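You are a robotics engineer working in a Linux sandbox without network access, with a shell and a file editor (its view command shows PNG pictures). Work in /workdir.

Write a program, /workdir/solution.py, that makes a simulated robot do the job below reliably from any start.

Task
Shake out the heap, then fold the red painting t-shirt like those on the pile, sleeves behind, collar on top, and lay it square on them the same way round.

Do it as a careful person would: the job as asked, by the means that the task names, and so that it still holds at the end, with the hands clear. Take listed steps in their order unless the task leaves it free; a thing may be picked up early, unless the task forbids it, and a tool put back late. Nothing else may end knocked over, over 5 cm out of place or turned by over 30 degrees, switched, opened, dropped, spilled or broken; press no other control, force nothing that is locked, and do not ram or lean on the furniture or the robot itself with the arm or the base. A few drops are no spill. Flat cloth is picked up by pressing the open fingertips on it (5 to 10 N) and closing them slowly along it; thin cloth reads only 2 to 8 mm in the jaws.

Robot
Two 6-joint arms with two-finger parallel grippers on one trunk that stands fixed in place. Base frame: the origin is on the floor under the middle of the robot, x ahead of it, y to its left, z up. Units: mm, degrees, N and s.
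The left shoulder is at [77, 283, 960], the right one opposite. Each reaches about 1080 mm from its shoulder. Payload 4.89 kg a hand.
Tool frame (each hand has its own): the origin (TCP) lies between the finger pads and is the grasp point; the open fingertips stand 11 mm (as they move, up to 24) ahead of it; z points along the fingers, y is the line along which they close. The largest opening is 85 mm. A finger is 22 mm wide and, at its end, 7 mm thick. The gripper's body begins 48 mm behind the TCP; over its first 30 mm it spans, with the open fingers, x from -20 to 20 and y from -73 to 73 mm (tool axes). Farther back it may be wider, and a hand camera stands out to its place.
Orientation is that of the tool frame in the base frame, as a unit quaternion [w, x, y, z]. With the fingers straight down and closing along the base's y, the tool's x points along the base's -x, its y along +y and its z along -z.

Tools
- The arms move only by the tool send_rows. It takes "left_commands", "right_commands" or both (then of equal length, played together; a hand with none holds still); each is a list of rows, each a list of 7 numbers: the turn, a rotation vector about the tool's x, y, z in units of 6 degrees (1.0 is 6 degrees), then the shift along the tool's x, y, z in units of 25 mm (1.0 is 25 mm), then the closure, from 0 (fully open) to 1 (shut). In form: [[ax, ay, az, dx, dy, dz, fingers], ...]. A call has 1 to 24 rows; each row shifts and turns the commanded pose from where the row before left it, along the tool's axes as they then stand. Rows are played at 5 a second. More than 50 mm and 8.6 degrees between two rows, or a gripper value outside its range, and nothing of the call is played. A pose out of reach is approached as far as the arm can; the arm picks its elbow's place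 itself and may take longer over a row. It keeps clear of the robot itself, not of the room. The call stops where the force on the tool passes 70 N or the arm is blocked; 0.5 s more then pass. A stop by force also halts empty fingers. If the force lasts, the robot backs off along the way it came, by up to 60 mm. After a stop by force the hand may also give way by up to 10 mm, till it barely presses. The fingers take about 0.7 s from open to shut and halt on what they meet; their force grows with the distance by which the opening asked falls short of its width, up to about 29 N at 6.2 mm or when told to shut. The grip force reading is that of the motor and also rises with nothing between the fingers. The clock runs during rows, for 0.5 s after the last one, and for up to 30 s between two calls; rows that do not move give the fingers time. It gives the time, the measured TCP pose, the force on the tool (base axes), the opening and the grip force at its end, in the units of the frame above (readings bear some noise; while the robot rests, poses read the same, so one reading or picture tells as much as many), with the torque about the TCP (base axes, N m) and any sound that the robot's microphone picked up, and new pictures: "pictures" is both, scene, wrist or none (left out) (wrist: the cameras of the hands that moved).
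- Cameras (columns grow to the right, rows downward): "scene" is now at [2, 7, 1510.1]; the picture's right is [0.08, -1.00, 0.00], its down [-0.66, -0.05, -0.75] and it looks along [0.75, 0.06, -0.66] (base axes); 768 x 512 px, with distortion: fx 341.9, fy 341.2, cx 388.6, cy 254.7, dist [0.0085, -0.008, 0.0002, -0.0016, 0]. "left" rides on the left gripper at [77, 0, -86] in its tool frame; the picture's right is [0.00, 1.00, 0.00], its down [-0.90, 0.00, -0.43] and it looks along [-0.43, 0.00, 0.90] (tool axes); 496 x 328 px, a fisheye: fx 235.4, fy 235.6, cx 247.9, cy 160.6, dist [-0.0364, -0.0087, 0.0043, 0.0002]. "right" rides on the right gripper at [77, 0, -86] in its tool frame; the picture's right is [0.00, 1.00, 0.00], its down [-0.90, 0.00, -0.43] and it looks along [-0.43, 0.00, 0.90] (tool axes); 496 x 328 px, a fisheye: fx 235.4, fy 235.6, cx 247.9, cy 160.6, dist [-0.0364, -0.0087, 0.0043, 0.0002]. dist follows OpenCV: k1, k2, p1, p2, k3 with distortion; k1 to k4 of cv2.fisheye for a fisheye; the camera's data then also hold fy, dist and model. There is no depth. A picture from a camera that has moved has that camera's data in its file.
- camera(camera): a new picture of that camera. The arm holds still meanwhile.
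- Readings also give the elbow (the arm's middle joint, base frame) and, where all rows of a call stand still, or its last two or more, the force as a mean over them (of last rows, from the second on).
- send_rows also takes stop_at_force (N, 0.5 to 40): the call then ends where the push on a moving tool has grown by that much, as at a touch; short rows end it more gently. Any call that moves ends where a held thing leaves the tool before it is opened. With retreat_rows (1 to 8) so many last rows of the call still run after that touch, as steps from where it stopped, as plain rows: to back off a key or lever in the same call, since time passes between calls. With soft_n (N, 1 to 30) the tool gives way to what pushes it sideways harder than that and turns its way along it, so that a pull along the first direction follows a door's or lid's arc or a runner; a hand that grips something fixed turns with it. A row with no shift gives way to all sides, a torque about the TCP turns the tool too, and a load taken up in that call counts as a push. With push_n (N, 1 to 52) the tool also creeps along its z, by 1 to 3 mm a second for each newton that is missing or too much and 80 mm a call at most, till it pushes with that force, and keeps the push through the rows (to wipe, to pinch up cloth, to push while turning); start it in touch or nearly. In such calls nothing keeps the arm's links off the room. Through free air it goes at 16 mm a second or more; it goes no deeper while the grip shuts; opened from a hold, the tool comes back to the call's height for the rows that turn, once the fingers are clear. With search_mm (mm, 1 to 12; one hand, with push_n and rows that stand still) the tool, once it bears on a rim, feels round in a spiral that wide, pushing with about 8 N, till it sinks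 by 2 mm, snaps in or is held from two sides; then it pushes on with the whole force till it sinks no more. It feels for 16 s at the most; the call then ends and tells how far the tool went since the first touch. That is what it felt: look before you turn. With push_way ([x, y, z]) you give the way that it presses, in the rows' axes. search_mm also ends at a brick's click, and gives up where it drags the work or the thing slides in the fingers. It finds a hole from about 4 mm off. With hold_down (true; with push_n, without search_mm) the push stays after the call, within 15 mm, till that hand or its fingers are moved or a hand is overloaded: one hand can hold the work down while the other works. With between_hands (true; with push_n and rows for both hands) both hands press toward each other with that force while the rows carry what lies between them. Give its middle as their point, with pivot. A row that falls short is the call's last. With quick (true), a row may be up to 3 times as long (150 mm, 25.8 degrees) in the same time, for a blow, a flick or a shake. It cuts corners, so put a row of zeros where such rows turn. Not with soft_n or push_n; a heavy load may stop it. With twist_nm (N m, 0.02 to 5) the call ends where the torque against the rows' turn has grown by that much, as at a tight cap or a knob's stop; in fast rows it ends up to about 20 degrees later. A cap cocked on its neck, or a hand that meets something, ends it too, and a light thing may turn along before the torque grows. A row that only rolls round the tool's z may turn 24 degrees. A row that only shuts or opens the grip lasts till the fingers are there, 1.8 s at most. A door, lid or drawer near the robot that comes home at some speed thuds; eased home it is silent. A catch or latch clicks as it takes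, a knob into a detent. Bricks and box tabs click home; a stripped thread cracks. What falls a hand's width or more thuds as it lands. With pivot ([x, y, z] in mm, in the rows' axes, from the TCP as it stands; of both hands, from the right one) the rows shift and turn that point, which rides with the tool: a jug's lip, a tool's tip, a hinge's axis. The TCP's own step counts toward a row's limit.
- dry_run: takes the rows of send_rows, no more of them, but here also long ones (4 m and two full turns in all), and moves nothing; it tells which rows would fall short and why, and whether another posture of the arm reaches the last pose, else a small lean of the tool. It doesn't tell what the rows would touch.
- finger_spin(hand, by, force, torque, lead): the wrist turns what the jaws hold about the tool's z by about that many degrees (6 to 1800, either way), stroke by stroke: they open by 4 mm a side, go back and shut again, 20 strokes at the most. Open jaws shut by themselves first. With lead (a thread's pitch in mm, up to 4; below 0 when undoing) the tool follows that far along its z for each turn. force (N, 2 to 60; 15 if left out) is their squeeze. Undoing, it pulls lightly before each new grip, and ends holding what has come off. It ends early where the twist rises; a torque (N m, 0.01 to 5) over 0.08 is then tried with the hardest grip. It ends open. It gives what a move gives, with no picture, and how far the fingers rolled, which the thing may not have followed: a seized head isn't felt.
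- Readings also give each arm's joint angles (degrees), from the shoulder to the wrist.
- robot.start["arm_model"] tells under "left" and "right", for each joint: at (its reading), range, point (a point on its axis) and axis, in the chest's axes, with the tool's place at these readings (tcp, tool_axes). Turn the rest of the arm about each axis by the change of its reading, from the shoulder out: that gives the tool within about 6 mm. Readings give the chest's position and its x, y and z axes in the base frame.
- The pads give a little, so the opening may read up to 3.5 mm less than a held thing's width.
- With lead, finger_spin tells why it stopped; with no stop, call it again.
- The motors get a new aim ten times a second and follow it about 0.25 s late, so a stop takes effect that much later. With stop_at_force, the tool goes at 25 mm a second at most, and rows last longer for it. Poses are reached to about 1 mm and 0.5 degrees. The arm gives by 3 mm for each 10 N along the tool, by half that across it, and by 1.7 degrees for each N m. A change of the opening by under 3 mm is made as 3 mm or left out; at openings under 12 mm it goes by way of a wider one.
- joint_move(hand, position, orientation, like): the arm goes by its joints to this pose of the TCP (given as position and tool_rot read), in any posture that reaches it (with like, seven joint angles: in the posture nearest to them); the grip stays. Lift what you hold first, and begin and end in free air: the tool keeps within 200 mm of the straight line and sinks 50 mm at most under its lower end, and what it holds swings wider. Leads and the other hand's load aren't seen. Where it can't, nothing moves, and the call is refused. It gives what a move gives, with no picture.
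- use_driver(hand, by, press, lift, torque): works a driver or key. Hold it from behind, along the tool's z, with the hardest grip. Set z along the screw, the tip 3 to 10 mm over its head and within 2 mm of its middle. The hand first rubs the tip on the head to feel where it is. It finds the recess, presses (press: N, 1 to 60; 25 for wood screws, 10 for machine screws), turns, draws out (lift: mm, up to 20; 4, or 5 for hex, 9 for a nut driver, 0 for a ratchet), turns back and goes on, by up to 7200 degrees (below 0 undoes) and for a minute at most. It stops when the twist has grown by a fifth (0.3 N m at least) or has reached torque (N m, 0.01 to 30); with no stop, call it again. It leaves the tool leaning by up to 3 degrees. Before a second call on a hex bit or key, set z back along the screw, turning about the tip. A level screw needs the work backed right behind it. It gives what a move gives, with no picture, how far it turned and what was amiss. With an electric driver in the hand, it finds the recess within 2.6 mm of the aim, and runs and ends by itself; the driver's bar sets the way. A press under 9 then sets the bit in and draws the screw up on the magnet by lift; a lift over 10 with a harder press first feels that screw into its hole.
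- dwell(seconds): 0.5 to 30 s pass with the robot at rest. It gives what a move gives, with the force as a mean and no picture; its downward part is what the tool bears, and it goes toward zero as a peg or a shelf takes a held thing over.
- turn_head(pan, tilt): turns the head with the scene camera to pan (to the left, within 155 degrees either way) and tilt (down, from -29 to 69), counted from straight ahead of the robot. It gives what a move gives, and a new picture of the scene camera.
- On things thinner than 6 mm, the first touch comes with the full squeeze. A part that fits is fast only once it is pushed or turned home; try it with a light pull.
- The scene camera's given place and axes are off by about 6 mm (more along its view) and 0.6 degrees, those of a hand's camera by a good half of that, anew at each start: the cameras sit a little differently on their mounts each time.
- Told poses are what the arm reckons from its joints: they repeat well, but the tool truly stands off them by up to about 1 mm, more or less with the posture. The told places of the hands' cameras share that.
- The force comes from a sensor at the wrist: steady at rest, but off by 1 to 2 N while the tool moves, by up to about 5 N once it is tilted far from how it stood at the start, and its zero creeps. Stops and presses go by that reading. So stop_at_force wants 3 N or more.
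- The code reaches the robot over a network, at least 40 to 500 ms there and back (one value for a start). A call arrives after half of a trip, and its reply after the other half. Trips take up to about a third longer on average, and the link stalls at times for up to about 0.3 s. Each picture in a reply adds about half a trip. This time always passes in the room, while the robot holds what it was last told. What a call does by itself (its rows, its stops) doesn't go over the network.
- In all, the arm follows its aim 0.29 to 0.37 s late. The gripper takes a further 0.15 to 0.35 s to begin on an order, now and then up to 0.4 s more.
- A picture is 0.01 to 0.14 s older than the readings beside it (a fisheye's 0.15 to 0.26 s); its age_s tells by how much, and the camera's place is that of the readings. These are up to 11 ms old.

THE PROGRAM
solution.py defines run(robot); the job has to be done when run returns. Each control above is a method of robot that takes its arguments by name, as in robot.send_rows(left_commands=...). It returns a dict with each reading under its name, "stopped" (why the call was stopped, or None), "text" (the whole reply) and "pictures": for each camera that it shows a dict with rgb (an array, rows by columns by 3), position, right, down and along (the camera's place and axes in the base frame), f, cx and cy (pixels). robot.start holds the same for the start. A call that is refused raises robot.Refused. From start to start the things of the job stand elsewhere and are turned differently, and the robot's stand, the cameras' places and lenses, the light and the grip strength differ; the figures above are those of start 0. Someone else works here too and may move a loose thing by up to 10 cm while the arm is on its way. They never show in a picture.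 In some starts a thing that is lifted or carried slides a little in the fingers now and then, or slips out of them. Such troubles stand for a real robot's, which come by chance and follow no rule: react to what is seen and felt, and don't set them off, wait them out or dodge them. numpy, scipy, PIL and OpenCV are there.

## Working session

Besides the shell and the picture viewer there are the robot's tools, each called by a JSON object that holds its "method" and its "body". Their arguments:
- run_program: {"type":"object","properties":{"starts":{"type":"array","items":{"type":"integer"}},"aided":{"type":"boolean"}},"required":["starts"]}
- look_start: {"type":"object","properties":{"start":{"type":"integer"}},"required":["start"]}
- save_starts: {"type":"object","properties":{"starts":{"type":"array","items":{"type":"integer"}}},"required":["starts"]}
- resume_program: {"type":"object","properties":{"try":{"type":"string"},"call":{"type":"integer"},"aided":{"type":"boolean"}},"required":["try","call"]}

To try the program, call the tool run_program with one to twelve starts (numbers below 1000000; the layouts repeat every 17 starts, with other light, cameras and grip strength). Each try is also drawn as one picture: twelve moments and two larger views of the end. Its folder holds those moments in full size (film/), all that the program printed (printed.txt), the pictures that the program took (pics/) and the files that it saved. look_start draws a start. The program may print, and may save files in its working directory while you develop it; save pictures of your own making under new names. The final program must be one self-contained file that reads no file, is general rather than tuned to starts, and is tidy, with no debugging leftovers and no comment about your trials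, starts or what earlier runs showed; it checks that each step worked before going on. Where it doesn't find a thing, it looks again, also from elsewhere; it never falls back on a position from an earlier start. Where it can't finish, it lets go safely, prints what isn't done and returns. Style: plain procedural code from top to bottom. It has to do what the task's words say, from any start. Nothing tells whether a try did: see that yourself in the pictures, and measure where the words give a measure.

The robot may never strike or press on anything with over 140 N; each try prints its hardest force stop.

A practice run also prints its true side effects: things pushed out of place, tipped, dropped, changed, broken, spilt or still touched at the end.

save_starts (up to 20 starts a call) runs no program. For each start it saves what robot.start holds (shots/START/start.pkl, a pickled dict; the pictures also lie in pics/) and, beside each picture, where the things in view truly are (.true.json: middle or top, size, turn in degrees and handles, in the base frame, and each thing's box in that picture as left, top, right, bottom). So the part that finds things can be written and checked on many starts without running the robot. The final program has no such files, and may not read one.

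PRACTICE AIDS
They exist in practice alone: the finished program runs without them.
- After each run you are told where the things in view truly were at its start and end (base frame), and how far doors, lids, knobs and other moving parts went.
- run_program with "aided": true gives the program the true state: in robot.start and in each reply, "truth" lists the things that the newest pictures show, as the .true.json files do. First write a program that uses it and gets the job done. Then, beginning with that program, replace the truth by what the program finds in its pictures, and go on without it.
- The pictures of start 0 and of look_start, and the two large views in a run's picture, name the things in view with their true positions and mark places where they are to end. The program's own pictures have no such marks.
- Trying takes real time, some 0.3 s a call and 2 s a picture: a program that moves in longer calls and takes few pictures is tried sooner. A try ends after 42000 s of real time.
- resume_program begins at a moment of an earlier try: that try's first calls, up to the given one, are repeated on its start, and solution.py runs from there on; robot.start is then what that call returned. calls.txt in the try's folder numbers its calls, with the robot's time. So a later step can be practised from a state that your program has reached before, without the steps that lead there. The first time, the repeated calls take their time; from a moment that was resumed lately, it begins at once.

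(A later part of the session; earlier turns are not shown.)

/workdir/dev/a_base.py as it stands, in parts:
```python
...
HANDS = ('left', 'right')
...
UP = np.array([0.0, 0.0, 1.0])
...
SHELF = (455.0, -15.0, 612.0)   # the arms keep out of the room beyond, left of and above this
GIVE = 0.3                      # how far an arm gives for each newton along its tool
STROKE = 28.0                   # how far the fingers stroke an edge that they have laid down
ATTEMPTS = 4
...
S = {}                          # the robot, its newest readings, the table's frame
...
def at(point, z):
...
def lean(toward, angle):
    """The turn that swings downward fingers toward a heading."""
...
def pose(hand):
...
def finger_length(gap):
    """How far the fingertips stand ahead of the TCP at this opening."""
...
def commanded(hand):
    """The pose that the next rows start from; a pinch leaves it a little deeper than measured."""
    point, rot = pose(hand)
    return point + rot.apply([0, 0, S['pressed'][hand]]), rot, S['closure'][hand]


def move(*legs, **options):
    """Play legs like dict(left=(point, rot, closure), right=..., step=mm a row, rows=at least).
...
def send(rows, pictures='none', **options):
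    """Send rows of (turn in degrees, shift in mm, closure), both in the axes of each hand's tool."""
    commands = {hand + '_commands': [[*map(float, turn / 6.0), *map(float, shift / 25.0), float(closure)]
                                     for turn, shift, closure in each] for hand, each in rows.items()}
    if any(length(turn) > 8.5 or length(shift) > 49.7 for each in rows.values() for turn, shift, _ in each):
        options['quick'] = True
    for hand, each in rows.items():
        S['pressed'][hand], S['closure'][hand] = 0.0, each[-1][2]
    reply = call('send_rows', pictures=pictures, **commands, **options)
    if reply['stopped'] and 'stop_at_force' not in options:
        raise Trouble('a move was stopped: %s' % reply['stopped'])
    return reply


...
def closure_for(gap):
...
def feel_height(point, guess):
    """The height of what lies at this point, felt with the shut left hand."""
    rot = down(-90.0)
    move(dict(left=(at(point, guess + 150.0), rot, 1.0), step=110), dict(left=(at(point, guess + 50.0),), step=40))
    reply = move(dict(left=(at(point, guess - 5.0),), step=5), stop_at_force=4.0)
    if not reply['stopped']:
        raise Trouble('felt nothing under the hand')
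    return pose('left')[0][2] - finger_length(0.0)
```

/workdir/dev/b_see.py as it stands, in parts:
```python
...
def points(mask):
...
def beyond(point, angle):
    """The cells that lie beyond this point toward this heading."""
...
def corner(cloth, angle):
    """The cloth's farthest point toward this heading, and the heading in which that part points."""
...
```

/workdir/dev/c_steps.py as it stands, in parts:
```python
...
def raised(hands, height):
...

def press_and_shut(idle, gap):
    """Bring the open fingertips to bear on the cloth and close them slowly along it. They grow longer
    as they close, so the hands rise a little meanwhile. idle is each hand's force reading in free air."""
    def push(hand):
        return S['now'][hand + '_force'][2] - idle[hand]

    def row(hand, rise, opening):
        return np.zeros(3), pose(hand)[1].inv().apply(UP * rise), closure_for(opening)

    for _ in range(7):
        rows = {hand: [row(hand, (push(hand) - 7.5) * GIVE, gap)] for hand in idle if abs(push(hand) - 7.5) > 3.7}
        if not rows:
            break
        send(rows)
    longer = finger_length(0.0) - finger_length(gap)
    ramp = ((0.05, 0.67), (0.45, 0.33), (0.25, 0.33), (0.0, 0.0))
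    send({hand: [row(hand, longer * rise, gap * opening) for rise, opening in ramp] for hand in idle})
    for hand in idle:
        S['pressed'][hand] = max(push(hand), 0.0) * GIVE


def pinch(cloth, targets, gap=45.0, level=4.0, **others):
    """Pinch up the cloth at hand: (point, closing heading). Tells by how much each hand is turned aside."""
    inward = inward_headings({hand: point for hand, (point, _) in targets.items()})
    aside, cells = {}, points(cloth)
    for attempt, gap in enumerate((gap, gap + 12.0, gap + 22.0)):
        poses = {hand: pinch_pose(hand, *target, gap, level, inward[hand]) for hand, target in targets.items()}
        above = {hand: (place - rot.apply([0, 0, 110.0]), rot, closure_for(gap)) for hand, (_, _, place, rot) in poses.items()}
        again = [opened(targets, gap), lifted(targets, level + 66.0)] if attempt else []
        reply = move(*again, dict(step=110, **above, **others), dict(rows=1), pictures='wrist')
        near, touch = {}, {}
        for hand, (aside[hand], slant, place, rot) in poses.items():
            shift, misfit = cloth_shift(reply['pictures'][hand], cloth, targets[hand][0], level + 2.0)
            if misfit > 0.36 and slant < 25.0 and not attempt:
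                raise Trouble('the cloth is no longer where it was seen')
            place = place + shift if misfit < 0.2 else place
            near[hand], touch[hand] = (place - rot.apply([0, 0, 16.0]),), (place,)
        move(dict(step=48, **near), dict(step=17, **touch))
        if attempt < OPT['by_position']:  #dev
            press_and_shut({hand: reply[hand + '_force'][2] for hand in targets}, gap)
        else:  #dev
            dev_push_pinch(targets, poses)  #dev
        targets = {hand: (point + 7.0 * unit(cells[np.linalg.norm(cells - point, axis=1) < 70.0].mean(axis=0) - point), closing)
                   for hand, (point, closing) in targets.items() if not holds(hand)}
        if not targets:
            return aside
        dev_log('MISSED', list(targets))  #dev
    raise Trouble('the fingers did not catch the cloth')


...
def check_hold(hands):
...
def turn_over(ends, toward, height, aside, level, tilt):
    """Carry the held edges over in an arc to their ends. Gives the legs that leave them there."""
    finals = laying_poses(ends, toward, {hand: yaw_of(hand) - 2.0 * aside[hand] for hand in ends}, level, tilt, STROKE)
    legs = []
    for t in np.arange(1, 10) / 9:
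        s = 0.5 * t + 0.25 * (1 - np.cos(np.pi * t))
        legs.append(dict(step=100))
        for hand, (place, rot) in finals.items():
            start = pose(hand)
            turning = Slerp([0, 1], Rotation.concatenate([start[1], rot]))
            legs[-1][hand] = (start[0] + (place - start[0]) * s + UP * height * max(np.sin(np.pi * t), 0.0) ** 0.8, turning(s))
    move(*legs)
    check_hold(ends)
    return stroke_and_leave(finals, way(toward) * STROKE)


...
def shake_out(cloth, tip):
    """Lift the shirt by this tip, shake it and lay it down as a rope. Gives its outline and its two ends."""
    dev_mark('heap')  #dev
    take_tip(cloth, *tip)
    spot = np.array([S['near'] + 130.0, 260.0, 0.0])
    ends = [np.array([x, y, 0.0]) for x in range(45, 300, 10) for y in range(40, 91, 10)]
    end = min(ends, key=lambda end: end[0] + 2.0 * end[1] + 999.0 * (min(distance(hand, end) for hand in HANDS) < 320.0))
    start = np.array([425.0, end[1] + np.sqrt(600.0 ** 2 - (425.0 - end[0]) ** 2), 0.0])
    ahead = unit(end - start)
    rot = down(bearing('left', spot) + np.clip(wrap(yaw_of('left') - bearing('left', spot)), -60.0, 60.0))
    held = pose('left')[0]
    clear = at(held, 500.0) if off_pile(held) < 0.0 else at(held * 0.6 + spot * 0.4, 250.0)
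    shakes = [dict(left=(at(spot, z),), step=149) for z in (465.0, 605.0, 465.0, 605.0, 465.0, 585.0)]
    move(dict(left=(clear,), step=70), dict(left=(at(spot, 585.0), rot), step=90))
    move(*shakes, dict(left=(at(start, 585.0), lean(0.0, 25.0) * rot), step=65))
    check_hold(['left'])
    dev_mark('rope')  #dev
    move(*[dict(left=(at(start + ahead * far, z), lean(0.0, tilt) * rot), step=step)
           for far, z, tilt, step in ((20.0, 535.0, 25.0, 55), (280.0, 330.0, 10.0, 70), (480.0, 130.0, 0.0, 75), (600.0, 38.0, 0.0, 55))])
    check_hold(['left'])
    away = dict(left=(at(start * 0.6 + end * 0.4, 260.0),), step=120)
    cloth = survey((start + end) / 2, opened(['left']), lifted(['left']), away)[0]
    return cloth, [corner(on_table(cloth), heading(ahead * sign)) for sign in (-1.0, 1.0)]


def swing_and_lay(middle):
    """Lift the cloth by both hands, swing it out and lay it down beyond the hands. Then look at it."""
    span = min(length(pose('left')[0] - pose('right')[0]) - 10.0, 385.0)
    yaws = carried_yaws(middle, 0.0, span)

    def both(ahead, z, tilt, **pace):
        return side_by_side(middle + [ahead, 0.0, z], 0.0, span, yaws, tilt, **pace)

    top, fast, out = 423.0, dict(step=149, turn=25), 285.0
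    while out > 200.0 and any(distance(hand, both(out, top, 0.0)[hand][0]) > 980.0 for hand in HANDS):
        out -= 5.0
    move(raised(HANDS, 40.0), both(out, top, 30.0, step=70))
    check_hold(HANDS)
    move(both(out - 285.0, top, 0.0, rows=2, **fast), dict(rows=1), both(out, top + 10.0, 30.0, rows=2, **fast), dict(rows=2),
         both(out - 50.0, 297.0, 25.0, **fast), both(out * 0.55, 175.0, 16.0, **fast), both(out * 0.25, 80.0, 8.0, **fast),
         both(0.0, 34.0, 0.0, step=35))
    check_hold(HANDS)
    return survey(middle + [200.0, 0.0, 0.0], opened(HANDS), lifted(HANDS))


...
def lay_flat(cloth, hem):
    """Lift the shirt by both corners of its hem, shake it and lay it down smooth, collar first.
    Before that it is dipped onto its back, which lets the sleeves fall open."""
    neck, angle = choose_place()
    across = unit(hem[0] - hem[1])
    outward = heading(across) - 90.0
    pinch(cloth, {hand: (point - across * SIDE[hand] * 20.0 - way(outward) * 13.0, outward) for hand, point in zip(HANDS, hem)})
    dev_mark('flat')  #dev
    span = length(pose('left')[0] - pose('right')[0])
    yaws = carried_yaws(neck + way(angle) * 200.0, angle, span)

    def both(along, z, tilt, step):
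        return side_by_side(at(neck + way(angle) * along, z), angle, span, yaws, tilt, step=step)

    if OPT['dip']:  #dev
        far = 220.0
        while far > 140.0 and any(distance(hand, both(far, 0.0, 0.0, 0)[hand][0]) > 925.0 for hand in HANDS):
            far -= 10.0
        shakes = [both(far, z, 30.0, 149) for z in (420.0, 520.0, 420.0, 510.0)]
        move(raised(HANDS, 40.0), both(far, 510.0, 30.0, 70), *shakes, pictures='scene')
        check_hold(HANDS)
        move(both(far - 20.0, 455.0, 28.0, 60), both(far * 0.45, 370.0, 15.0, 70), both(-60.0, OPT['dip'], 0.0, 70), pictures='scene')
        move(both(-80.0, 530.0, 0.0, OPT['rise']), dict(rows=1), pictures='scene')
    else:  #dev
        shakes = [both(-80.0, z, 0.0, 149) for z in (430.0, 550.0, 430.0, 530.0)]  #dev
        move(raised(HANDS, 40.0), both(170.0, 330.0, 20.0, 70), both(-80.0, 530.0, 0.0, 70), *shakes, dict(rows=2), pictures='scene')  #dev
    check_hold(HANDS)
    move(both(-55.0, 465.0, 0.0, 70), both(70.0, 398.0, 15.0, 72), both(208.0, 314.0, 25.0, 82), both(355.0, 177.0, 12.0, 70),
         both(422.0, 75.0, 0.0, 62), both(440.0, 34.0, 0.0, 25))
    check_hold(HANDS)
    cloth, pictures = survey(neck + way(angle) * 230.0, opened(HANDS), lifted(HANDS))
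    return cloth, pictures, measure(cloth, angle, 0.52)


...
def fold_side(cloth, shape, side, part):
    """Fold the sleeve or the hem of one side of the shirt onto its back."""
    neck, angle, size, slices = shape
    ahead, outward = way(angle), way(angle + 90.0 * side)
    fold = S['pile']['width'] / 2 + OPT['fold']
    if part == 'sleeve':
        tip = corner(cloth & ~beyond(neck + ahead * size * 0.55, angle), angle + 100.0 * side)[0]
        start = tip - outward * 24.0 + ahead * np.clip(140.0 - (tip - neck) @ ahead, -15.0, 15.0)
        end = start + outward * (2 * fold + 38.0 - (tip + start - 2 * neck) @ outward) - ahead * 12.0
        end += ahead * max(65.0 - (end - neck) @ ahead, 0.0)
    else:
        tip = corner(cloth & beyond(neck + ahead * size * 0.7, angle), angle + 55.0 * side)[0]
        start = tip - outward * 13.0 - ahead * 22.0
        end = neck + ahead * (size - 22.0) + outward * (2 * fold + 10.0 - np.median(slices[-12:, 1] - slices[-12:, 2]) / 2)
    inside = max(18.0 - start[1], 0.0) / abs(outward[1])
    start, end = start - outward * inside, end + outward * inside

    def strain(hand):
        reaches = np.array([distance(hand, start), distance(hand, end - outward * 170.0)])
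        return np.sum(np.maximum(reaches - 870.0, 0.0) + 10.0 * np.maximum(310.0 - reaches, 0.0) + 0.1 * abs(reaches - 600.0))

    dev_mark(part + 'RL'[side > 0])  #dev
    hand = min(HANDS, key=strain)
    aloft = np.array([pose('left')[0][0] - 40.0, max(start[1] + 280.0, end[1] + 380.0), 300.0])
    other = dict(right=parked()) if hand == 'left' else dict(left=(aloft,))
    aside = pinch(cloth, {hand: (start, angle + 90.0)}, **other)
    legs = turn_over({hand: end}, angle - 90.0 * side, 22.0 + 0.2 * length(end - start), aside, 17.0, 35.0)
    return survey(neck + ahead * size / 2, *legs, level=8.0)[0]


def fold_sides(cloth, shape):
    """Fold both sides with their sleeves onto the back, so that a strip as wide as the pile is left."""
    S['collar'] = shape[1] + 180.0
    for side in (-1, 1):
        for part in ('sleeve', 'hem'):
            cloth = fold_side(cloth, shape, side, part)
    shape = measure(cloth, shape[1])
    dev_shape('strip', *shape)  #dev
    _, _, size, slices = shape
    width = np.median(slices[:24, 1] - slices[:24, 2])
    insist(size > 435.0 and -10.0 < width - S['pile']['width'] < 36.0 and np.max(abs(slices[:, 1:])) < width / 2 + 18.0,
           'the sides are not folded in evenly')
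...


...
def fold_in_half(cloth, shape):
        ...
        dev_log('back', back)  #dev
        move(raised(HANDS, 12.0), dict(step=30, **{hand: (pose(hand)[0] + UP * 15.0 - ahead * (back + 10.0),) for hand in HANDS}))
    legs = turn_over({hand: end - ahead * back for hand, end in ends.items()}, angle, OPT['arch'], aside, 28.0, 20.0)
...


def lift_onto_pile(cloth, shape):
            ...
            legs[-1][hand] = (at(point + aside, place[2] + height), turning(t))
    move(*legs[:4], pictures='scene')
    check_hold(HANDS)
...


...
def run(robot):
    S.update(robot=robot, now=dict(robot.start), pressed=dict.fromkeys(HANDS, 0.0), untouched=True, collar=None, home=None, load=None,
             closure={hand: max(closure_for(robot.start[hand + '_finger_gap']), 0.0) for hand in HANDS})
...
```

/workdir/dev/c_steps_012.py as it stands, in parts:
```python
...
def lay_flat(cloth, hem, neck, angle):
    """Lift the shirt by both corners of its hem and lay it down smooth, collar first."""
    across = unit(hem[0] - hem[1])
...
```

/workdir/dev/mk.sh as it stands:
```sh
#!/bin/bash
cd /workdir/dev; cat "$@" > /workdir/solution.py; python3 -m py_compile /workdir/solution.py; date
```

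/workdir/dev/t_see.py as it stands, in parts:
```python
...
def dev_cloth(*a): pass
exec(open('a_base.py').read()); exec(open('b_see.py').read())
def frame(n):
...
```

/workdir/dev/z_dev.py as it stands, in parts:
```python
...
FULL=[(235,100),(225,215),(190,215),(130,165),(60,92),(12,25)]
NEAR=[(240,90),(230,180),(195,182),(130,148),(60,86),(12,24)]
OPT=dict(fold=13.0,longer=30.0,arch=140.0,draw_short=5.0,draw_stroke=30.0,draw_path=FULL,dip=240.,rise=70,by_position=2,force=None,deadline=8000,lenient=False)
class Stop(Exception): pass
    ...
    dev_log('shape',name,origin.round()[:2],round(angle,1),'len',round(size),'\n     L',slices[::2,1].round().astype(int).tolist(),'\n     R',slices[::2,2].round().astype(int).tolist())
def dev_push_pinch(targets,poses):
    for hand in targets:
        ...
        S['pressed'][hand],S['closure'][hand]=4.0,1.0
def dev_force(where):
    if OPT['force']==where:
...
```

View /tmp/m.png

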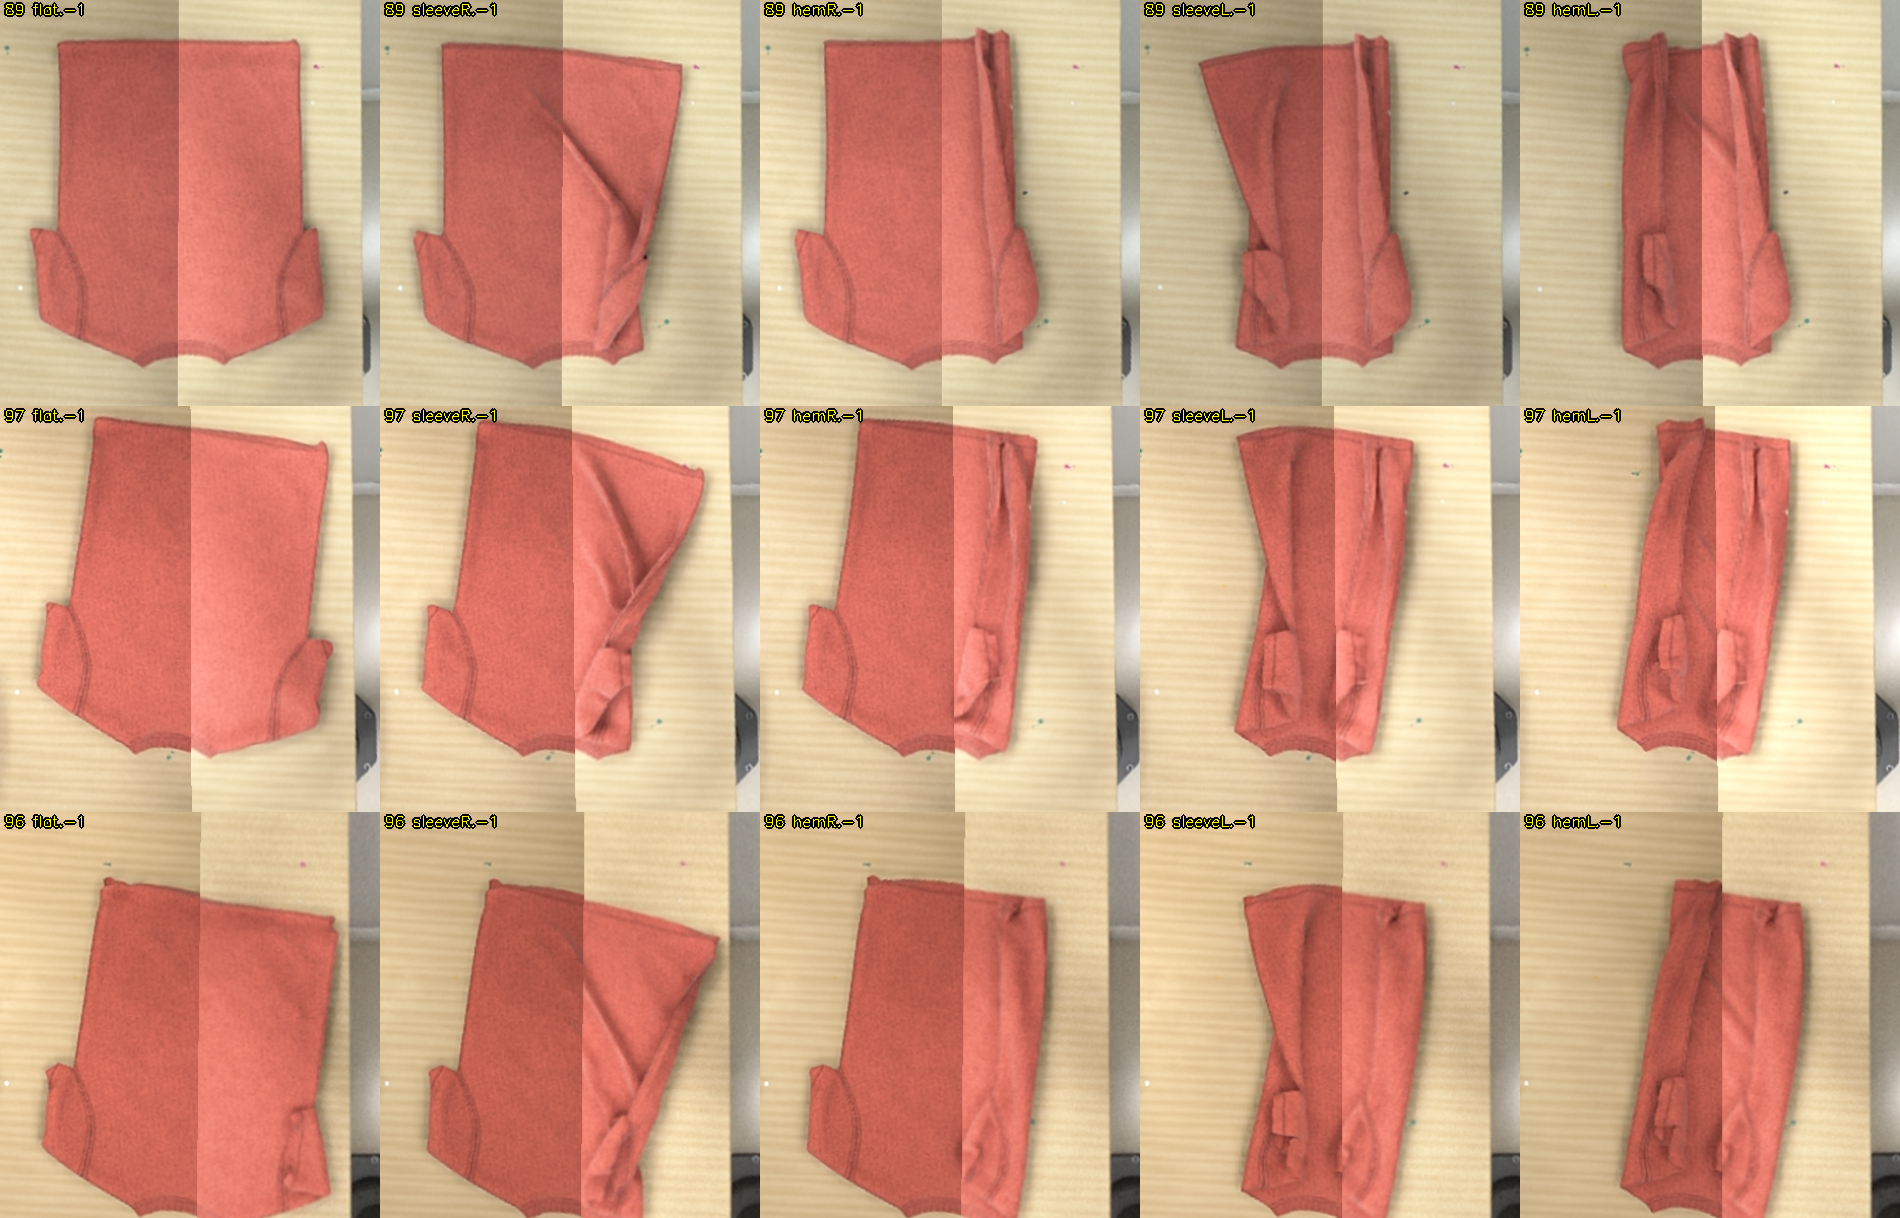

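```bash
cd /workdir/dev; grep -n "push_n" -B3 -A6 c_steps_012.py a_base_012.py | head -60; cat v_012.py; grep -h "^final\|^   P" ../runs/013_start97/log.txt | head -20; grep -h "^pile \[" ../runs/013_start97/log.txt
```

```text
c_steps_012.py-69-        for hands in [upright] + [[hand] for hand in targets if hand not in upright]:
c_steps_012.py-70-            if hands:
c_steps_012.py-71-                press = {} if hands is upright else dict(push_way=poses[hands[0]][3].inv().apply(-UP).tolist())
c_steps_012.py:72:                call('send_rows', push_n=7.0 + 1.5 * attempt, pictures='none', **press,
c_steps_012.py-73-                     **{hand + '_commands': [[0, 0, 0, 0, 0, 0, 1.0]] for hand in hands})
c_steps_012.py-74-        for hand in targets:
c_steps_012.py-75-            S['pressed'][hand], S['closure'][hand] = 4.0, 1.0
c_steps_012.py-76-        targets = {hand: (point + 7.0 * unit(cells[np.linalg.norm(cells - point, axis=1) < 70.0].mean(axis=0) - point), closing)
c_steps_012.py-77-                   for hand, (point, closing) in targets.items() if not holds(hand)}
c_steps_012.py-78-        if not targets:
VARIANTS={
68:dict(draw_path=FULL,lays=[1]),
69:dict(draw_path=MID,lays=[2],sleeve_dir=70.),
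71:dict(draw_path=LOW,draw_step=100.,lays=[1],sleeve_in=12.,sleeve_gap=40.),
72:dict(draw_path=MID,draw_step=90.,lays=[2],sleeve_dir=125.),
73:dict(draw_path=FULL,sleeve_mid=60.,half_stroke=45.),
75:dict(draw_path=MID,sleeve_dir=70.,sleeve_in=12.,sleeve_gap=40.,draw_stroke=0.,half_spread=8.),
76:dict(draw_path=LOW,draw_step=100.,sleeve_dir=125.,sleeve_in=14.,half_stroke=12.),
77:dict(draw_path=FULL,draw_step=70.,sleeve_mid=60.,sleeve_in=12.,sleeve_gap=40.,draw_spread=8.),
78:dict(draw_path=MID,draw_step=90.,shake=False,lays=[1],draw_in=12.,draw_gap=60.),
79:dict(draw_path=MID,shake=False,lays=[2],half_in=12.,half_gap=60.),
82:dict(draw_path=MID,sleeve_dir=70.,draw_spread=8.,draw_stroke=30.),
84:dict(draw_path=LOW,draw_step=60.,sleeve_mid=60.,half_spread=8.,draw_stroke=0.)}
   P [167. 646.  33.] 2
   P [176. 650.  12.] -2
   P [249. 244.  33.] -6
   P [258. 238.  12.] -8
   P [249. 244.  33.] -6
   P [258. 238.  12.] -8
   P [249. 244.  33.] -6
   P [258. 238.  12.] -8
   P [249. 244.  33.] -6
   P [258. 238.  12.] -8
final off -6 6 turn 4 size 253 x 215 fill 0.97 green 4
   P [249. 244.  33.] -6
   P [258. 238.  12.] -8
   P [194. 641.  33.] 4
   P [205. 644.  12.] 2
   P [158. 644.  33.] 0
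   P [166. 643.  12.] -2
final off -6 6 turn 4 size 253 x 214 fill 0.97 green 0
   P [158. 644.  33.] 0
   P [166. 643.  12.] -2
pile [168. 647.   0.] -0.6797177214484407 [226. 205.] [0.042, 0.023, 0.014, 0.019] 0.95
pile [168. 647.   0.] -0.7129216897824904 [228. 205.] [0.045, 0.023, 0.013, 0.018] 0.95
pile [167. 647.   0.] -0.43887932759903947 [228. 205.] [0.044, 0.023, 0.014, 0.018] 0.95
pile [249. 242.   0.] -8.334394029265155 [228. 206.] [0.045, 0.022, 0.014, 0.018] 0.95
```

```bash
cd /workdir/dev; cat fake.py
```

```text
import pickle,json,sys,os,numpy as np,cv2
from scipy.spatial.transform import Rotation as Rot
exec(open('/workdir/dev/lib1.py').read().split("SIDE={'left'")[0].split('def init')[0]); SIDE={'left':1,'right':-1}
exec('def joints'+open('/workdir/dev/lib1.py').read().split('def joints')[1])
class Refused(Exception): pass
SH=np.array([(0,25),(60,0),(155,48),(271,134),(207,217),(172,206),(175,456)],float); SH=np.vstack([SH,SH[::-1]*[-1,1]])
def segdist(a,b,c,d):
    t=np.linspace(0,1,8)[:,None]; P=a+(b-a)*t; Q=c+(d-c)*t
    return np.linalg.norm(P[:,None]-Q[None],axis=2).min()
class Fake:
    Refused=Refused
    def __init__(s,n,G):
        s.G=G; s.n=n; s.start=pickle.load(open(f'/workdir/shots/{n%17}/start.pkl','rb'))
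        s.tr=json.load(open(f'/workdir/shots/{n%17}/pics/000_scene.true.json'))['things']+json.load(open(f'/workdir/shots/{n%17}/pics/000_left.true.json'))['things']
        s.r=dict(s.start); s.r['text']=''; s.poly=None; s.cmd={}; s.minarm=1e9; s.bad=[]; s.last={}; s.rays={}; s.minshelf=1e9
    def world(s,released):
        G=s.G; tag=G['D']['tag']; way=G['way']; S=G['S']
        L,R=G['pose']('left')[0],G['pose']('right')[0]
        def put(o,a,pts): return np.array([o+way(a)*x+way(a+90)*y for x,y in pts])[:,:2]
        if S['wall']>5000: return
        if s.poly is None:
            o=[x for x in s.tr if x['name'].startswith('red paint')][0]; c=G['in_frame'](o['centre']); k=G['in_frame'](o['own_corners'][2]); a=G['heading'](k-c)
            s.poly=put(c,a,[(70,-35),(125,-35),(125,35),(70,35),(40,100),(-60,95),(-90,0),(-60,-95),(40,-100)])
            ps=[x for x in s.tr if x['name'].startswith('folded')]
            if ps: o=max(ps,key=lambda x:x['centre'][2]); s.pile=(G['in_frame'](o['centre']),o['yaw']+90+np.degrees(S['turn'].as_rotvec()[2]))
            else: s.pile=(np.array([170+s.n%17*3,640+(s.n%3)*40,0.]),[-22,22][s.n%2])
            K={0:(218,736,8),1:(219,734,14),2:(205,728,8),4:(158,672,3),5:(231,762,26),6:(188,628,12),7:(203,729,-1),8:(213,747,10),9:(180,685,-18),10:(205,651,-18),11:(209,655,-25),13:(215,674,-5),14:(175,647,5)}.get(s.n%17)
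            if K: s.pile=(np.array([K[0],K[1],0.]),K[2])
        if released:
            P={h:G['in_frame'](p) for h,p in s.rel.items()}
            if tag=='rope':
                e=P['left']; st=np.array([425,e[1]+np.sqrt(600**2-(425-e[0])**2),0]); s.poly=put(e,G['heading'](st-e),[(-10,0),(200,60),(380,50),(550,0),(380,-50),(200,-60)])
            if tag in('diag','sleeves','flat'):
                m=(P['left']+P['right'])/2; a=G['heading'](P['left']-P['right'])-90; s.m,s.a=m,a
                if tag=='diag': s.poly=put(m,a,[(0,-225),(170,-195),(325,25),(260,85),(205,65),(0,235)])
                if tag=='sleeves': s.poly=put(m,a,[(0,-230),(50,-190),(280,-215),(352,120),(70,172),(60,215),(0,230)])
                if tag=='flat': s.poly=put(m,a,[(d*1.04-455,np.clip(b,-275,275)) for b,d in SH]); s.lim=[-275,275]; s.hl=[-999,999]
            if tag[:-1] in('sleeve','hem') and tag[-1] in 'LR':
                i=int(tag[-1]=='L'); (s.lim if tag[0]=='s' else s.hl)[i]=105*(1 if i else -1)
                s.poly=put(s.m,s.a,[(d*1.04-455,np.clip(b,*(s.lim if d<300 else s.hl))) for b,d in SH])
            if tag=='half':
                m=sum(P.values())/len(P); s.poly=put(m,s.a,[(50,105),(50,-105),(-190,-105),(-190,105)])
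            if tag in('clear','rope'): s.on=False
            if tag=='clear': s.poly=put(P['left'],0,[(70,-35),(125,-35),(125,35),(70,35),(40,100),(-60,95),(-90,0),(-60,-95),(40,-100)])
            if tag=='laid': s.poly=put(sum(P.values())/2,s.pile[1],[(-25,105),(-25,-105),(215,-105),(215,105)]); s.on=True
    def shove(s,p,R):
        G=s.G; way=G['way']; p=G['in_frame'](p); R=G['S']['turn']*R
        if G['D']['tag'] not in('fetch','return') or p[2]>22: return
        c,a=s.pile; yaw=G['split'](R)[1]; k=round((G['heading'](c-p)-a)/90); half=122 if k%2==0 else 113
        if (c-p)@way(a+90*k)<half+2:
            na=a+(yaw-a+45)%90-45; nc=G['at'](p,0)+way(na+90*k)*half
            if getattr(s,'on',0): s.poly=(G['spin'](na-a).apply(np.c_[s.poly,np.zeros(len(s.poly))]-G['at'](c,0))+nc)[:,:2]
            s.pile=(nc,na)
    def render(s,h):
        G=s.G; pic=dict(s.start['pictures'][h])
        if h=='scene': return pic
        p=np.array(s.r[h+'_position']); q=s.r[h+'_tool_rot']; R=Rot.from_quat([*q[1:],q[0]])
        pic.update(position=p+R.apply([77,0,-86]),right=R.apply([0,1,0]),down=R.apply([-0.9026,0,-0.4305]),along=R.apply([-0.4305,0,0.9026]))
        if h not in s.rays:
            uv=np.stack(np.meshgrid(np.arange(496.),np.arange(328.)),-1).reshape(-1,1,2); K=np.array([[pic['f'],0,pic['cx']],[0,pic['fy'],pic['cy']],[0,0,1]])
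            s.rays[h]=cv2.fisheye.undistortPoints(uv,K,np.array(pic['dist'][:4],float)).reshape(328,496,2)
        xy=s.rays[h]; A=G['S']['turn'].apply(np.array([pic['right'],pic['down'],pic['along']])); d=xy[...,:1]*A[0]+xy[...,1:]*A[1]+A[2]; o=G['in_frame'](pic['position'])
        tex=np.zeros((1100,1700,3),np.uint8)+120; tex[200:1000,200:1500]=(200,175,125)
        def px(P): return np.round(np.asarray(P)[:,1::-1]+200).astype(np.int32)
        def samp(t,z):
            P=o+d*((z-o[2])/np.minimum(d[...,2:],-0.01)); return cv2.remap(t,(P[...,1]+200).astype(np.float32),(P[...,0]+200).astype(np.float32),cv2.INTER_LINEAR)
        end=getattr(s,'on',0)
        t2=np.zeros_like(tex); c,a=s.pile; way=G['way']
        cv2.fillPoly(t2,[px([c+way(a)*x+way(a+90)*y for x,y in((113,105),(113,-105),(-113,-105),(-113,105))])],(100,165,110))
        cv2.ellipse(t2,tuple(px([c+way(a)*113])[0].tolist()),(60,60),-a,180,360,(80,135,90),12)
        cv2.fillPoly(t2 if end else tex,[px(s.poly)],(175,75,65))
        im=samp(tex,5); i2=samp(t2,59 if end else 34); m=i2.max(2)>60; im[m]=i2[m]
        g=s.r[h+'_finger_gap']; x=int(20+g*1.0)
        for sg in (-1,1): cv2.fillPoly(im,[np.array([(248+sg*x,205),(248+sg*(x+25),205),(248+sg*(x+130),328),(248+sg*(x-10),328)])],(40,40,40))
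        pic['rgb']=im; return pic
    def rep(s,dt,cams=(),released=False,stopped=None):
        s.r['time_s']=round(s.r['time_s']+dt+0.8,1); s.G['S']['now'].update(s.r); s.world(released)
        s.r['pictures']={c:s.render(c) for c in cams}; s.r['stopped']=stopped
        return dict(s.r)
    def send_rows(s,left_commands=None,right_commands=None,quick=False,pictures='none',push_n=None,stop_at_force=None,**k):
        cm={h:r for h,r in (('left',left_commands),('right',right_commands)) if r}; n=len(next(iter(cm.values()))); G=s.G
        assert all(1<=len(r)<=24 and len(r)==n for r in cm.values())
        st={}; s.rel={}; stopped=None
        for h in SIDE:
            q=s.r[h+'_tool_rot']; st[h]=[np.array(s.r[h+'_position']),Rot.from_quat([*q[1:],q[0]])]
            if h in cm and h in s.cmd: st[h][0]=s.cmd.pop(h)
        for i in range(n):
            for h,rows in cm.items():
                r=rows[i]; p,R=st[h]; m=3 if quick else 1
                if np.linalg.norm(r[3:6])*25>50*m or np.linalg.norm(r[:3])*6>8.6*m or not 0<=r[6]<=1: raise Refused(str(r))
                p=p+R.apply(np.array(r[3:6])*25); R=R*Rot.from_rotvec(np.radians(np.array(r[:3])*6)); st[h]=[p,R]
                j=joints(h,p,R); tag=G['D']['tag']
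                if h=='left': s.shove(p,R)
                pf=G['in_frame'](p); w=G['in_frame'](p-R.apply([0,0,242]))
                if G['distance'](h,w)<(285 if pf[2]<70 else 240): s.bad.append((tag,h,'near',round(G['distance'](h,w)),pf.round().tolist()))
                if j is None or j[2]<5 or j[2]>160 or abs(j[5])>170 or j[1]>110 or j[1]<-90 or abs(j[0])>165 or not 12<j[4]<168: s.bad.append((tag,h,G['in_frame'](p).round().tolist(),None if j is None else j.round().tolist()))
                elif h in s.last and np.abs(j-s.last[h]).max()>42: s.bad.append((tag,h,'jump',(j-s.last[h]).round().tolist()))
                if j is not None: s.last[h]=j
                if s.r[h+'_finger_gap']<6 and r[6]<0.9 and tag not in('start',): s.rel[h]=p
                s.r[h+'_finger_gap']=max(3,85*(1-r[6]))
            B={h:G['arm_balls'](h,G['in_frame'](st[h][0]),G['S']['turn']*st[h][1]) for h in SIDE}
            if B['left'] is not None and B['right'] is not None:
                a,b=B['left'],B['right']; d=(np.linalg.norm(a[:,None,:3]-b[None,:,:3],axis=2)-a[:,None,3]-b[None,:,3]).min()
                if d<s.minarm: s.minarm=d; s.armtag=(G['D']['tag'],G['D']['n'],i,[int(v) for v in np.unravel_index((np.linalg.norm(a[:,None,:3]-b[None,:,:3],axis=2)-a[:,None,3]-b[None,:,3]).argmin(),(10,10))],[G['in_frame'](st[h][0]).round().tolist() for h in SIDE])
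            if stop_at_force and G['in_frame'](st['left'][0])[2]<(24+41 if np.linalg.norm((G['in_frame'](st['left'][0])-s.pile[0])[:2])<120 else 27): stopped='force'; break
        for h in cm:
            p,R=st[h]; q=R.as_quat(); s.r[h+'_position']=p.tolist(); s.r[h+'_tool_rot']=[q[3],*q[:3]]
            z=G['in_frame'](p)[2]; s.r[h+'_force']=[0,0,7.0 if z<45 or (z<95 and G['D']['tag'] in('clear','heap')) else 0.0]
            if push_n: s.cmd[h]=p+R.apply([0,0,4])
            elif n==4 and cm[h][-1][6]==1 and cm[h][0][6]<1: s.cmd[h]=p+R.apply([0,0,2.1])
        return s.rep(0.2*n+(2 if push_n else 0),{'none':[],'wrist':list(cm),'both':list(cm)+['scene'],'scene':['scene']}[pictures],bool(s.rel),stopped)
    def camera(s,camera): return s.rep(-0.5,[camera])
    def turn_head(s,**k): return s.rep(0.5,['scene'])
    def dwell(s,seconds): return s.rep(seconds)
if __name__=='__main__':
    for n in [int(a) for a in sys.argv[1:]] or range(17):
        G={}; exec(open('/workdir/solution.py').read(),G); G['D']['fake']=True
        os.makedirs(f'/tmp/f/x_start{n}',exist_ok=True); os.chdir(f'/tmp/f/x_start{n}')
        r=Fake(n,G); print(n,end=' '); G['run'](r)
        print('    t',r.r['time_s'],'calls',G['D']['n'],'arms',round(r.minarm),r.armtag,'near',G['S'].get('near'),'bad',len(r.bad),r.bad[:3]); os.system(r"grep -h '^place\|^fetch\|^return\|^back\|TROUBLE\|Error' log.txt | sed 's/np.float64//g;s/array//g' | cut -c1-70 | tr '\n' '|'; echo")
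```

```bash
cd /workdir/dev; python3 - <<'E'
import re
def sub(s,a,b):
    assert s.count(a)==1,(s.count(a),a); return s.replace(a,b)
a=open('a_base.py').read(); c=open('c_steps.py').read(); z=open('z_dev.py').read()
a=sub(a,"GIVE = 0.3                      # how far an arm gives for each newton along its tool\n","PINCH_LIFT = (1.25, 1.25, 1.25, 7.5, 12.5)   # how a hand rises, row by row, as it shuts on cloth\n")
a=sub(a,'''    """The pose that the next rows start from; a pinch leaves it a little deeper than measured."""
    point, rot = pose(hand)
    return point + rot.apply([0, 0, S['pressed'][hand]]), rot, S['closure'][hand]
''','''    return (*pose(hand), S['closure'][hand])
''')
a=sub(a,"S['pressed'][hand], S['closure'][hand] = 0.0, each[-1][2]","S['closure'][hand] = each[-1][2]")
a=sub(a,'''felt with the shut left hand."""''','''felt with the left hand."""''')
a=sub(a,'''(at(point, guess + 150.0), rot, 1.0), step=110), dict(left=(at(point, guess + 50.0),), step=40))
    reply = move(dict(left=(at(point, guess - 5.0),), step=5), stop_at_force=4.0)''','''(at(point, guess + 150.0), rot, closure_for(20.0)), step=110), dict(left=(at(point, guess + 55.0),), step=40))
    reply = move(dict(left=(at(point, guess - 12.0),), step=2.5), stop_at_force=4.0)''')
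a=sub(a,"return pose('left')[0][2] - finger_length(0.0)","return pose('left')[0][2] - finger_length(20.0)")
i=c.index('def press_and_shut'); j=c.index('def pinch(cloth')
c=c[:i]+'''def press_and_shut(hands):
    """Press the open fingertips on the cloth and close them along it; they shut fully as they lift it."""
    still = np.zeros(3)
    send({hand: [(still, still, closure_for(15.0))] for hand in hands}, push_n=7.5)
    send({hand: [(still, pose(hand)[1].inv().apply(UP * rise), 1.0) for rise in PINCH_LIFT] for hand in hands})


'''+c[j:]
c=sub(c,'''        if attempt < OPT['by_position']:  #dev
            press_and_shut({hand: reply[hand + '_force'][2] for hand in targets}, gap)
        else:  #dev
            dev_push_pinch(targets, poses)  #dev
''','''        press_and_shut(targets)
''')
c=sub(c,'''            start = pose(hand)
            turning = Slerp([0, 1], Rotation.concatenate([start[1], rot]))
            legs[-1][hand] = (start[0] + (place - start[0]) * s +''','''            start = pose(hand)[0] - UP * sum(PINCH_LIFT)
            turning = Slerp([0, 1], Rotation.concatenate([pose(hand)[1], rot]))
            legs[-1][hand] = (start + (place - start) * s +''')
c=sub(c,"    move(*shakes, dict(left=(at(start, 585.0), lean(0.0, 25.0) * rot), step=65))\n","    move(*shakes)\n    move(dict(left=(at(start, 585.0), lean(0.0, 25.0) * rot), step=65))\n")
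c=sub(c,"move(raised(HANDS, 40.0), both(out, top, 30.0, step=70))","move(raised(HANDS, 18.0), both(out, top, 30.0, step=70))")
i=c.index("    if OPT['dip']:"); j=c.index("    check_hold(HANDS)\n    move(both(-55.0, 465.0")
c=c[:i]+'''    shakes = [both(-80.0, z, 0.0, 149) for z in (430.0, 550.0, 430.0, 530.0)]
    move(raised(HANDS, 18.0), both(170.0, 330.0, 20.0, 70), both(-80.0, 530.0, 0.0, 70), *shakes, dict(rows=2))
'''+c[j:]
c=sub(c,'''collar first.
    Before that it is dipped onto its back, which lets the sleeves fall open."""''','''collar first."""''')
c=sub(c,'''        tip = corner(cloth & ~beyond(neck + ahead * size * 0.55, angle), angle + 100.0 * side)[0]
        start = tip - outward * 24.0 + ahead * np.clip(140.0 - (tip - neck) @ ahead, -15.0, 15.0)
        end = start + outward * (2 * fold + 38.0 - (tip + start - 2 * neck) @ outward) - ahead * 12.0
        end += ahead * max(65.0 - (end - neck) @ ahead, 0.0)
''','''        cells, along = points(cloth) - neck, OPT['sleeve_d']
        edge = np.max(cells[abs(cells @ ahead - along) < 8.0] @ outward)
        span = np.max(side * slices[abs(slices[:, 0] - along) < 8.0, 1:])
        start = neck + ahead * along + outward * (edge - OPT['sleeve_in'])
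        end = neck + ahead * (along - 12.0) + outward * (2 * fold + 14.0 + OPT['sleeve_in'] - span)
''')
c=sub(c,"for part in ('sleeve', 'hem'):","for part in OPT['order']:")
c=sub(c,"move(raised(HANDS, 12.0), dict(step=30, **{hand: (pose(hand)[0] + UP * 15.0 - ahead * (back + 10.0),) for hand in HANDS}))","move(dict(step=30, **{hand: (pose(hand)[0] - ahead * (back + 10.0),) for hand in HANDS}))")
c=sub(c,"move(*legs[:4], pictures='scene')","move(*legs[:4])")
c=sub(c,"pressed=dict.fromkeys(HANDS, 0.0), ","")
z=sub(z,"OPT=dict(fold=13.0,longer=30.0,arch=140.0,draw_short=5.0,draw_stroke=30.0,draw_path=FULL,dip=240.,rise=70,by_position=2,","OPT=dict(fold=13.0,longer=25.0,arch=105.0,draw_short=11.0,draw_stroke=30.0,draw_path=FULL,order=('sleeve','hem'),sleeve_d=120.,sleeve_in=20.,")
i=z.index('def dev_push_pinch'); j=z.index('def dev_force'); z=z[:i]+z[j:]
open('a_base.py','w').write(a); open('c_steps.py','w').write(c); open('z_dev.py','w').write(z)
f=open('fake.py').read()
f=sub(f,"if push_n: s.cmd[h]=p+R.apply([0,0,4])\n            elif n==4 and cm[h][-1][6]==1 and cm[h][0][6]<1: s.cmd[h]=p+R.apply([0,0,2.1])","if push_n: s.cmd[h]=p+R.apply([0,0,2])")
open('fake.py','w').write(f)
E
cat > v.py <<'E'
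HF=('hem','sleeve')
VARIANTS={
102:dict(),
103:dict(order=HF,draw_path=NEAR),
104:dict(sleeve_d=145.,draw_path=NEAR),
105:dict(sleeve_d=100.,arch=90.),
106:dict(order=HF,sleeve_d=100.),
108:dict(sleeve_in=14.,draw_path=NEAR,arch=90.),
109:dict(sleeve_d=145.,arch=90.),
111:dict(draw_path=NEAR),
112:dict(order=HF,sleeve_d=140.,arch=90.),
113:dict(sleeve_d=100.,draw_path=NEAR),
115:dict(),
117:dict(order=HF,sleeve_in=14.,draw_path=NEAR)}
for _v in VARIANTS.values(): _v['lenient']=True; _v['deadline']=6000
E
grep -n "GIVE\|pressed" a_base.py c_steps.py; ./mk.sh a_base.py b_see.py c_steps.py z_dev.py v.py; python3 -u fake.py 102 103 104 105 106 108 109 111 112 113 115 117 2>&1 | cut -c1-260
```

```text
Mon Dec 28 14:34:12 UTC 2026
102 final off 11 -1 turn 0 size 244 x 215 fill 1.00 green 0
final off 11 -1 turn 0 size 245 x 215 fill 1.00 green 0
The red t-shirt lies folded on the pile.
    t 198.9 calls 86 arms 86 ('half', 67, 0, [5, 6], [[109.0, 423.0, 29.0], [49.0, 256.0, 29.0]]) near 35.0 bad 0 []
place ((124.12827721702803), ([ 50., 350.,   0.]), -20.0)|fetch: along -233 across 422 turn 28|fetch: shift 0 goal (([134.01614994, 317.83451998,   0.        ]), -19|fetch: along -169 across 9 turn 0|return: off [ 81. 410.   0.] turn 28|return: off [-2.  9.  0
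103 final off 11 -1 turn -0 size 245 x 214 fill 1.00 green 0
final off 11 -1 turn -0 size 245 x 214 fill 1.00 green 0
The red t-shirt lies folded on the pile.
    t 200.7 calls 88 arms 94 ('half', 67, 0, [8, 8], [[203.0, 353.0, 29.0], [180.0, 179.0, 29.0]]) near 70.0 bad 0 []
place ((130.24314722503465), ([160., 270.,   0.]), -8.0)|fetch: along -266 across 470 turn 22|fetch: shift 0 goal (([250.63509364, 255.19060273,   0.        ]), -7.|fetch: along -169 across 8 turn 0|return: off [-32. 471.   0.] turn 22|return: off [-2.  9.  0.
104 final off 11 -4 turn -0 size 244 x 214 fill 1.00 green 0
final off 11 -4 turn -0 size 244 x 214 fill 1.00 green 0
The red t-shirt lies folded on the pile.
    t 208.9 calls 90 arms 36 ('draw', 80, 0, [9, 8], [[381.0, 308.0, 33.0], [358.0, 139.0, 33.0]]) near 35.0 bad 0 []
place ((109.36632491949477), ([ 90., 270.,   0.]), -8.0)|fetch: along -212 across 473 turn 16|fetch: shift 0 goal (([181.06221909, 253.56259546,   0.        ]), -8.|fetch: along -169 across 9 turn 0|return: off [ 23. 466.   0.] turn 16|return: off [-1.  8.  0.
105 final off 10 0 turn 0 size 245 x 214 fill 1.00 green 0
final off 10 0 turn 0 size 244 x 214 fill 1.00 green 0
The red t-shirt lies folded on the pile.
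    t 205.1 calls 88 arms 37 ('half', 69, 0, [9, 8], [[179.0, 345.0, 68.0], [160.0, 174.0, 68.0]]) near 35.0 bad 0 []
place ((151.84694091318923), ([110., 270.,   0.]), -8.0)|fetch: along -242 across 381 turn 30|fetch: shift 0 goal (([199.48674595, 252.90504557,   0.        ]), -7.|fetch: along -169 across 9 turn 0|return: off [-22. 379.   0.] turn 30|return: off [-4.  9.  0.
106 final off 10 -1 turn 0 size 244 x 214 fill 1.00 green 0
final off 10 -1 turn 0 size 245 x 215 fill 1.00 green 0
The red t-shirt lies folded on the pile.
    t 198.3 calls 86 arms 92 ('half', 67, 0, [8, 8], [[172.0, 347.0, 29.0], [172.0, 173.0, 29.0]]) near 110.0 bad 0 []
place ((91.10997261129572), ([140., 260.,   0.]), 0.0)|fetch: along -242 across 411 turn 3|fetch: shift 0 goal (([231.27607067, 261.        ,   0.        ]), 0.0|fetch: along -169 across 10 turn 0|return: off [-73. 401.   0.] turn 3|return: off [-1.  8.  0.] t
108 final off 13 1 turn 0 size 245 x 214 fill 1.00 green 0
final off 13 1 turn 0 size 245 x 215 fill 1.00 green 0
The red t-shirt lies folded on the pile.
    t 201.5 calls 87 arms 11 ('sleeves', 33, 7, [6, 6], [[435.0, 315.0, 126.0], [400.0, 75.0, 136.0]]) near 130.0 bad 0 []
place ((404.7949857289221), ([ 30., 240.,   0.]), -4.0)|fetch: along -130 across 399 turn 16|fetch: shift 0 goal (([121.20715001, 233.23881153,   0.        ]), -3.|fetch: along -169 across 8 turn 0|return: off [ 66. 387.   0.] turn 16|return: off [17.  9.  0.]
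109 final off 12 0 turn -0 size 244 x 215 fill 1.00 green 0
final off 12 0 turn -0 size 244 x 215 fill 1.00 green 0
The red t-shirt lies folded on the pile.
    t 199.7 calls 87 arms 94 ('half', 67, 0, [8, 8], [[173.0, 353.0, 29.0], [150.0, 179.0, 29.0]]) near 35.0 bad 0 []
place ((90.79951294444419), ([130., 270.,   0.]), -8.0)|fetch: along -252 across 466 turn 7|fetch: shift 0 goal (([219.79600863, 255.74006451,   0.        ]), -8.|fetch: along -169 across 9 turn 0|return: off [-18. 464.   0.] turn 7|return: off [0. 9. 0.] turn
111 final off 14 -1 turn 0 size 244 x 214 fill 1.00 green 0
final off 14 -1 turn 0 size 245 x 214 fill 1.00 green 0
The red t-shirt lies folded on the pile.
    t 202.5 calls 89 arms 35 ('draw', 77, 0, [8, 9], [[452.0, 377.0, 33.0], [452.0, 207.0, 33.0]]) near 120.0 bad 0 []
place ((118.27924658870867), ([170., 290.,   0.]), 0.0)|fetch: along -248 across 392 turn -18|fetch: shift 0 goal (([228.84714626, 293.        ,   0.        ]), 0.0|fetch: along -199 across 10 turn 0|return: off [-49. 382.   0.] turn -18|return: off [-37.  13.
112 final off 11 -1 turn -0 size 244 x 215 fill 1.00 green 0
final off 11 -1 turn -0 size 244 x 215 fill 1.00 green 0
The red t-shirt lies folded on the pile.
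    t 197.9 calls 86 arms 94 ('half', 67, 0, [8, 8], [[63.0, 343.0, 29.0], [40.0, 169.0, 29.0]]) near 35.0 bad 0 []
place ((178.115338738157), ([ 20., 260.,   0.]), -8.0)|fetch: along -133 across 414 turn -10|fetch: shift 0 goal (([111.27795017, 246.50490896,   0.        ]), -8.|fetch: along -169 across 9 turn 0|return: off [ 93. 396.   0.] turn -10|return: off [3. 8. 0.] t
113 final off 11 -0 turn -0 size 245 x 215 fill 1.00 green 0
final off 11 -0 turn -0 size 245 x 214 fill 1.00 green 0
The red t-shirt lies folded on the pile.
    t 204.7 calls 87 arms 38 ('half', 68, 0, [9, 8], [[107.0, 365.0, 29.0], [72.0, 197.0, 29.0]]) near 35.0 bad 0 []
place ((372.81008539690544), ([ 60., 290.,   0.]), -12.0)|fetch: along -192 across 392 turn -13|fetch: shift 0 goal (([149.85790301, 266.2979323 ,   0.        ]), -12|fetch: along -169 across 8 turn 0|return: off [ 57. 381.   0.] turn -13|return: off [3. 7. 0.
115 final off 10 -4 turn -0 size 244 x 213 fill 1.00 green 0
final off 10 -4 turn -0 size 245 x 214 fill 1.00 green 0
The red t-shirt lies folded on the pile.
    t 204.1 calls 86 arms 18 ('flat', 37, 8, [1, 6], [[21.0, 513.0, 430.0], [-123.0, 242.0, 430.0]]) near 35.0 bad 0 []
place ((1288.325205881979), ([ 20., 340.,   0.]), -28.0)|fetch: along -242 across 394 turn 23|fetch: shift 0 goal (([ 95.04244783, 291.5924358 ,   0.        ]), -27|fetch: along -169 across 8 turn 0|return: off [116. 375.   0.] turn 23|return: off [0. 9. 0.] t
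117 final off 12 -0 turn 0 size 245 x 215 fill 1.00 green 0
final off 12 -0 turn 0 size 245 x 215 fill 1.00 green 0
The red t-shirt lies folded on the pile.
    t 198.9 calls 87 arms 94 ('half', 67, 0, [8, 8], [[203.0, 353.0, 29.0], [180.0, 179.0, 29.0]]) near 35.0 bad 0 []
place ((124.21945929214455), ([160., 270.,   0.]), -8.0)|fetch: along -254 across 375 turn 30|fetch: shift 0 goal (([246.51538228, 256.4530357 ,   0.        ]), -8.|fetch: along -169 across 9 turn 0|return: off [-33. 375.   0.] turn 30|return: off [-3.  8.  0.
```

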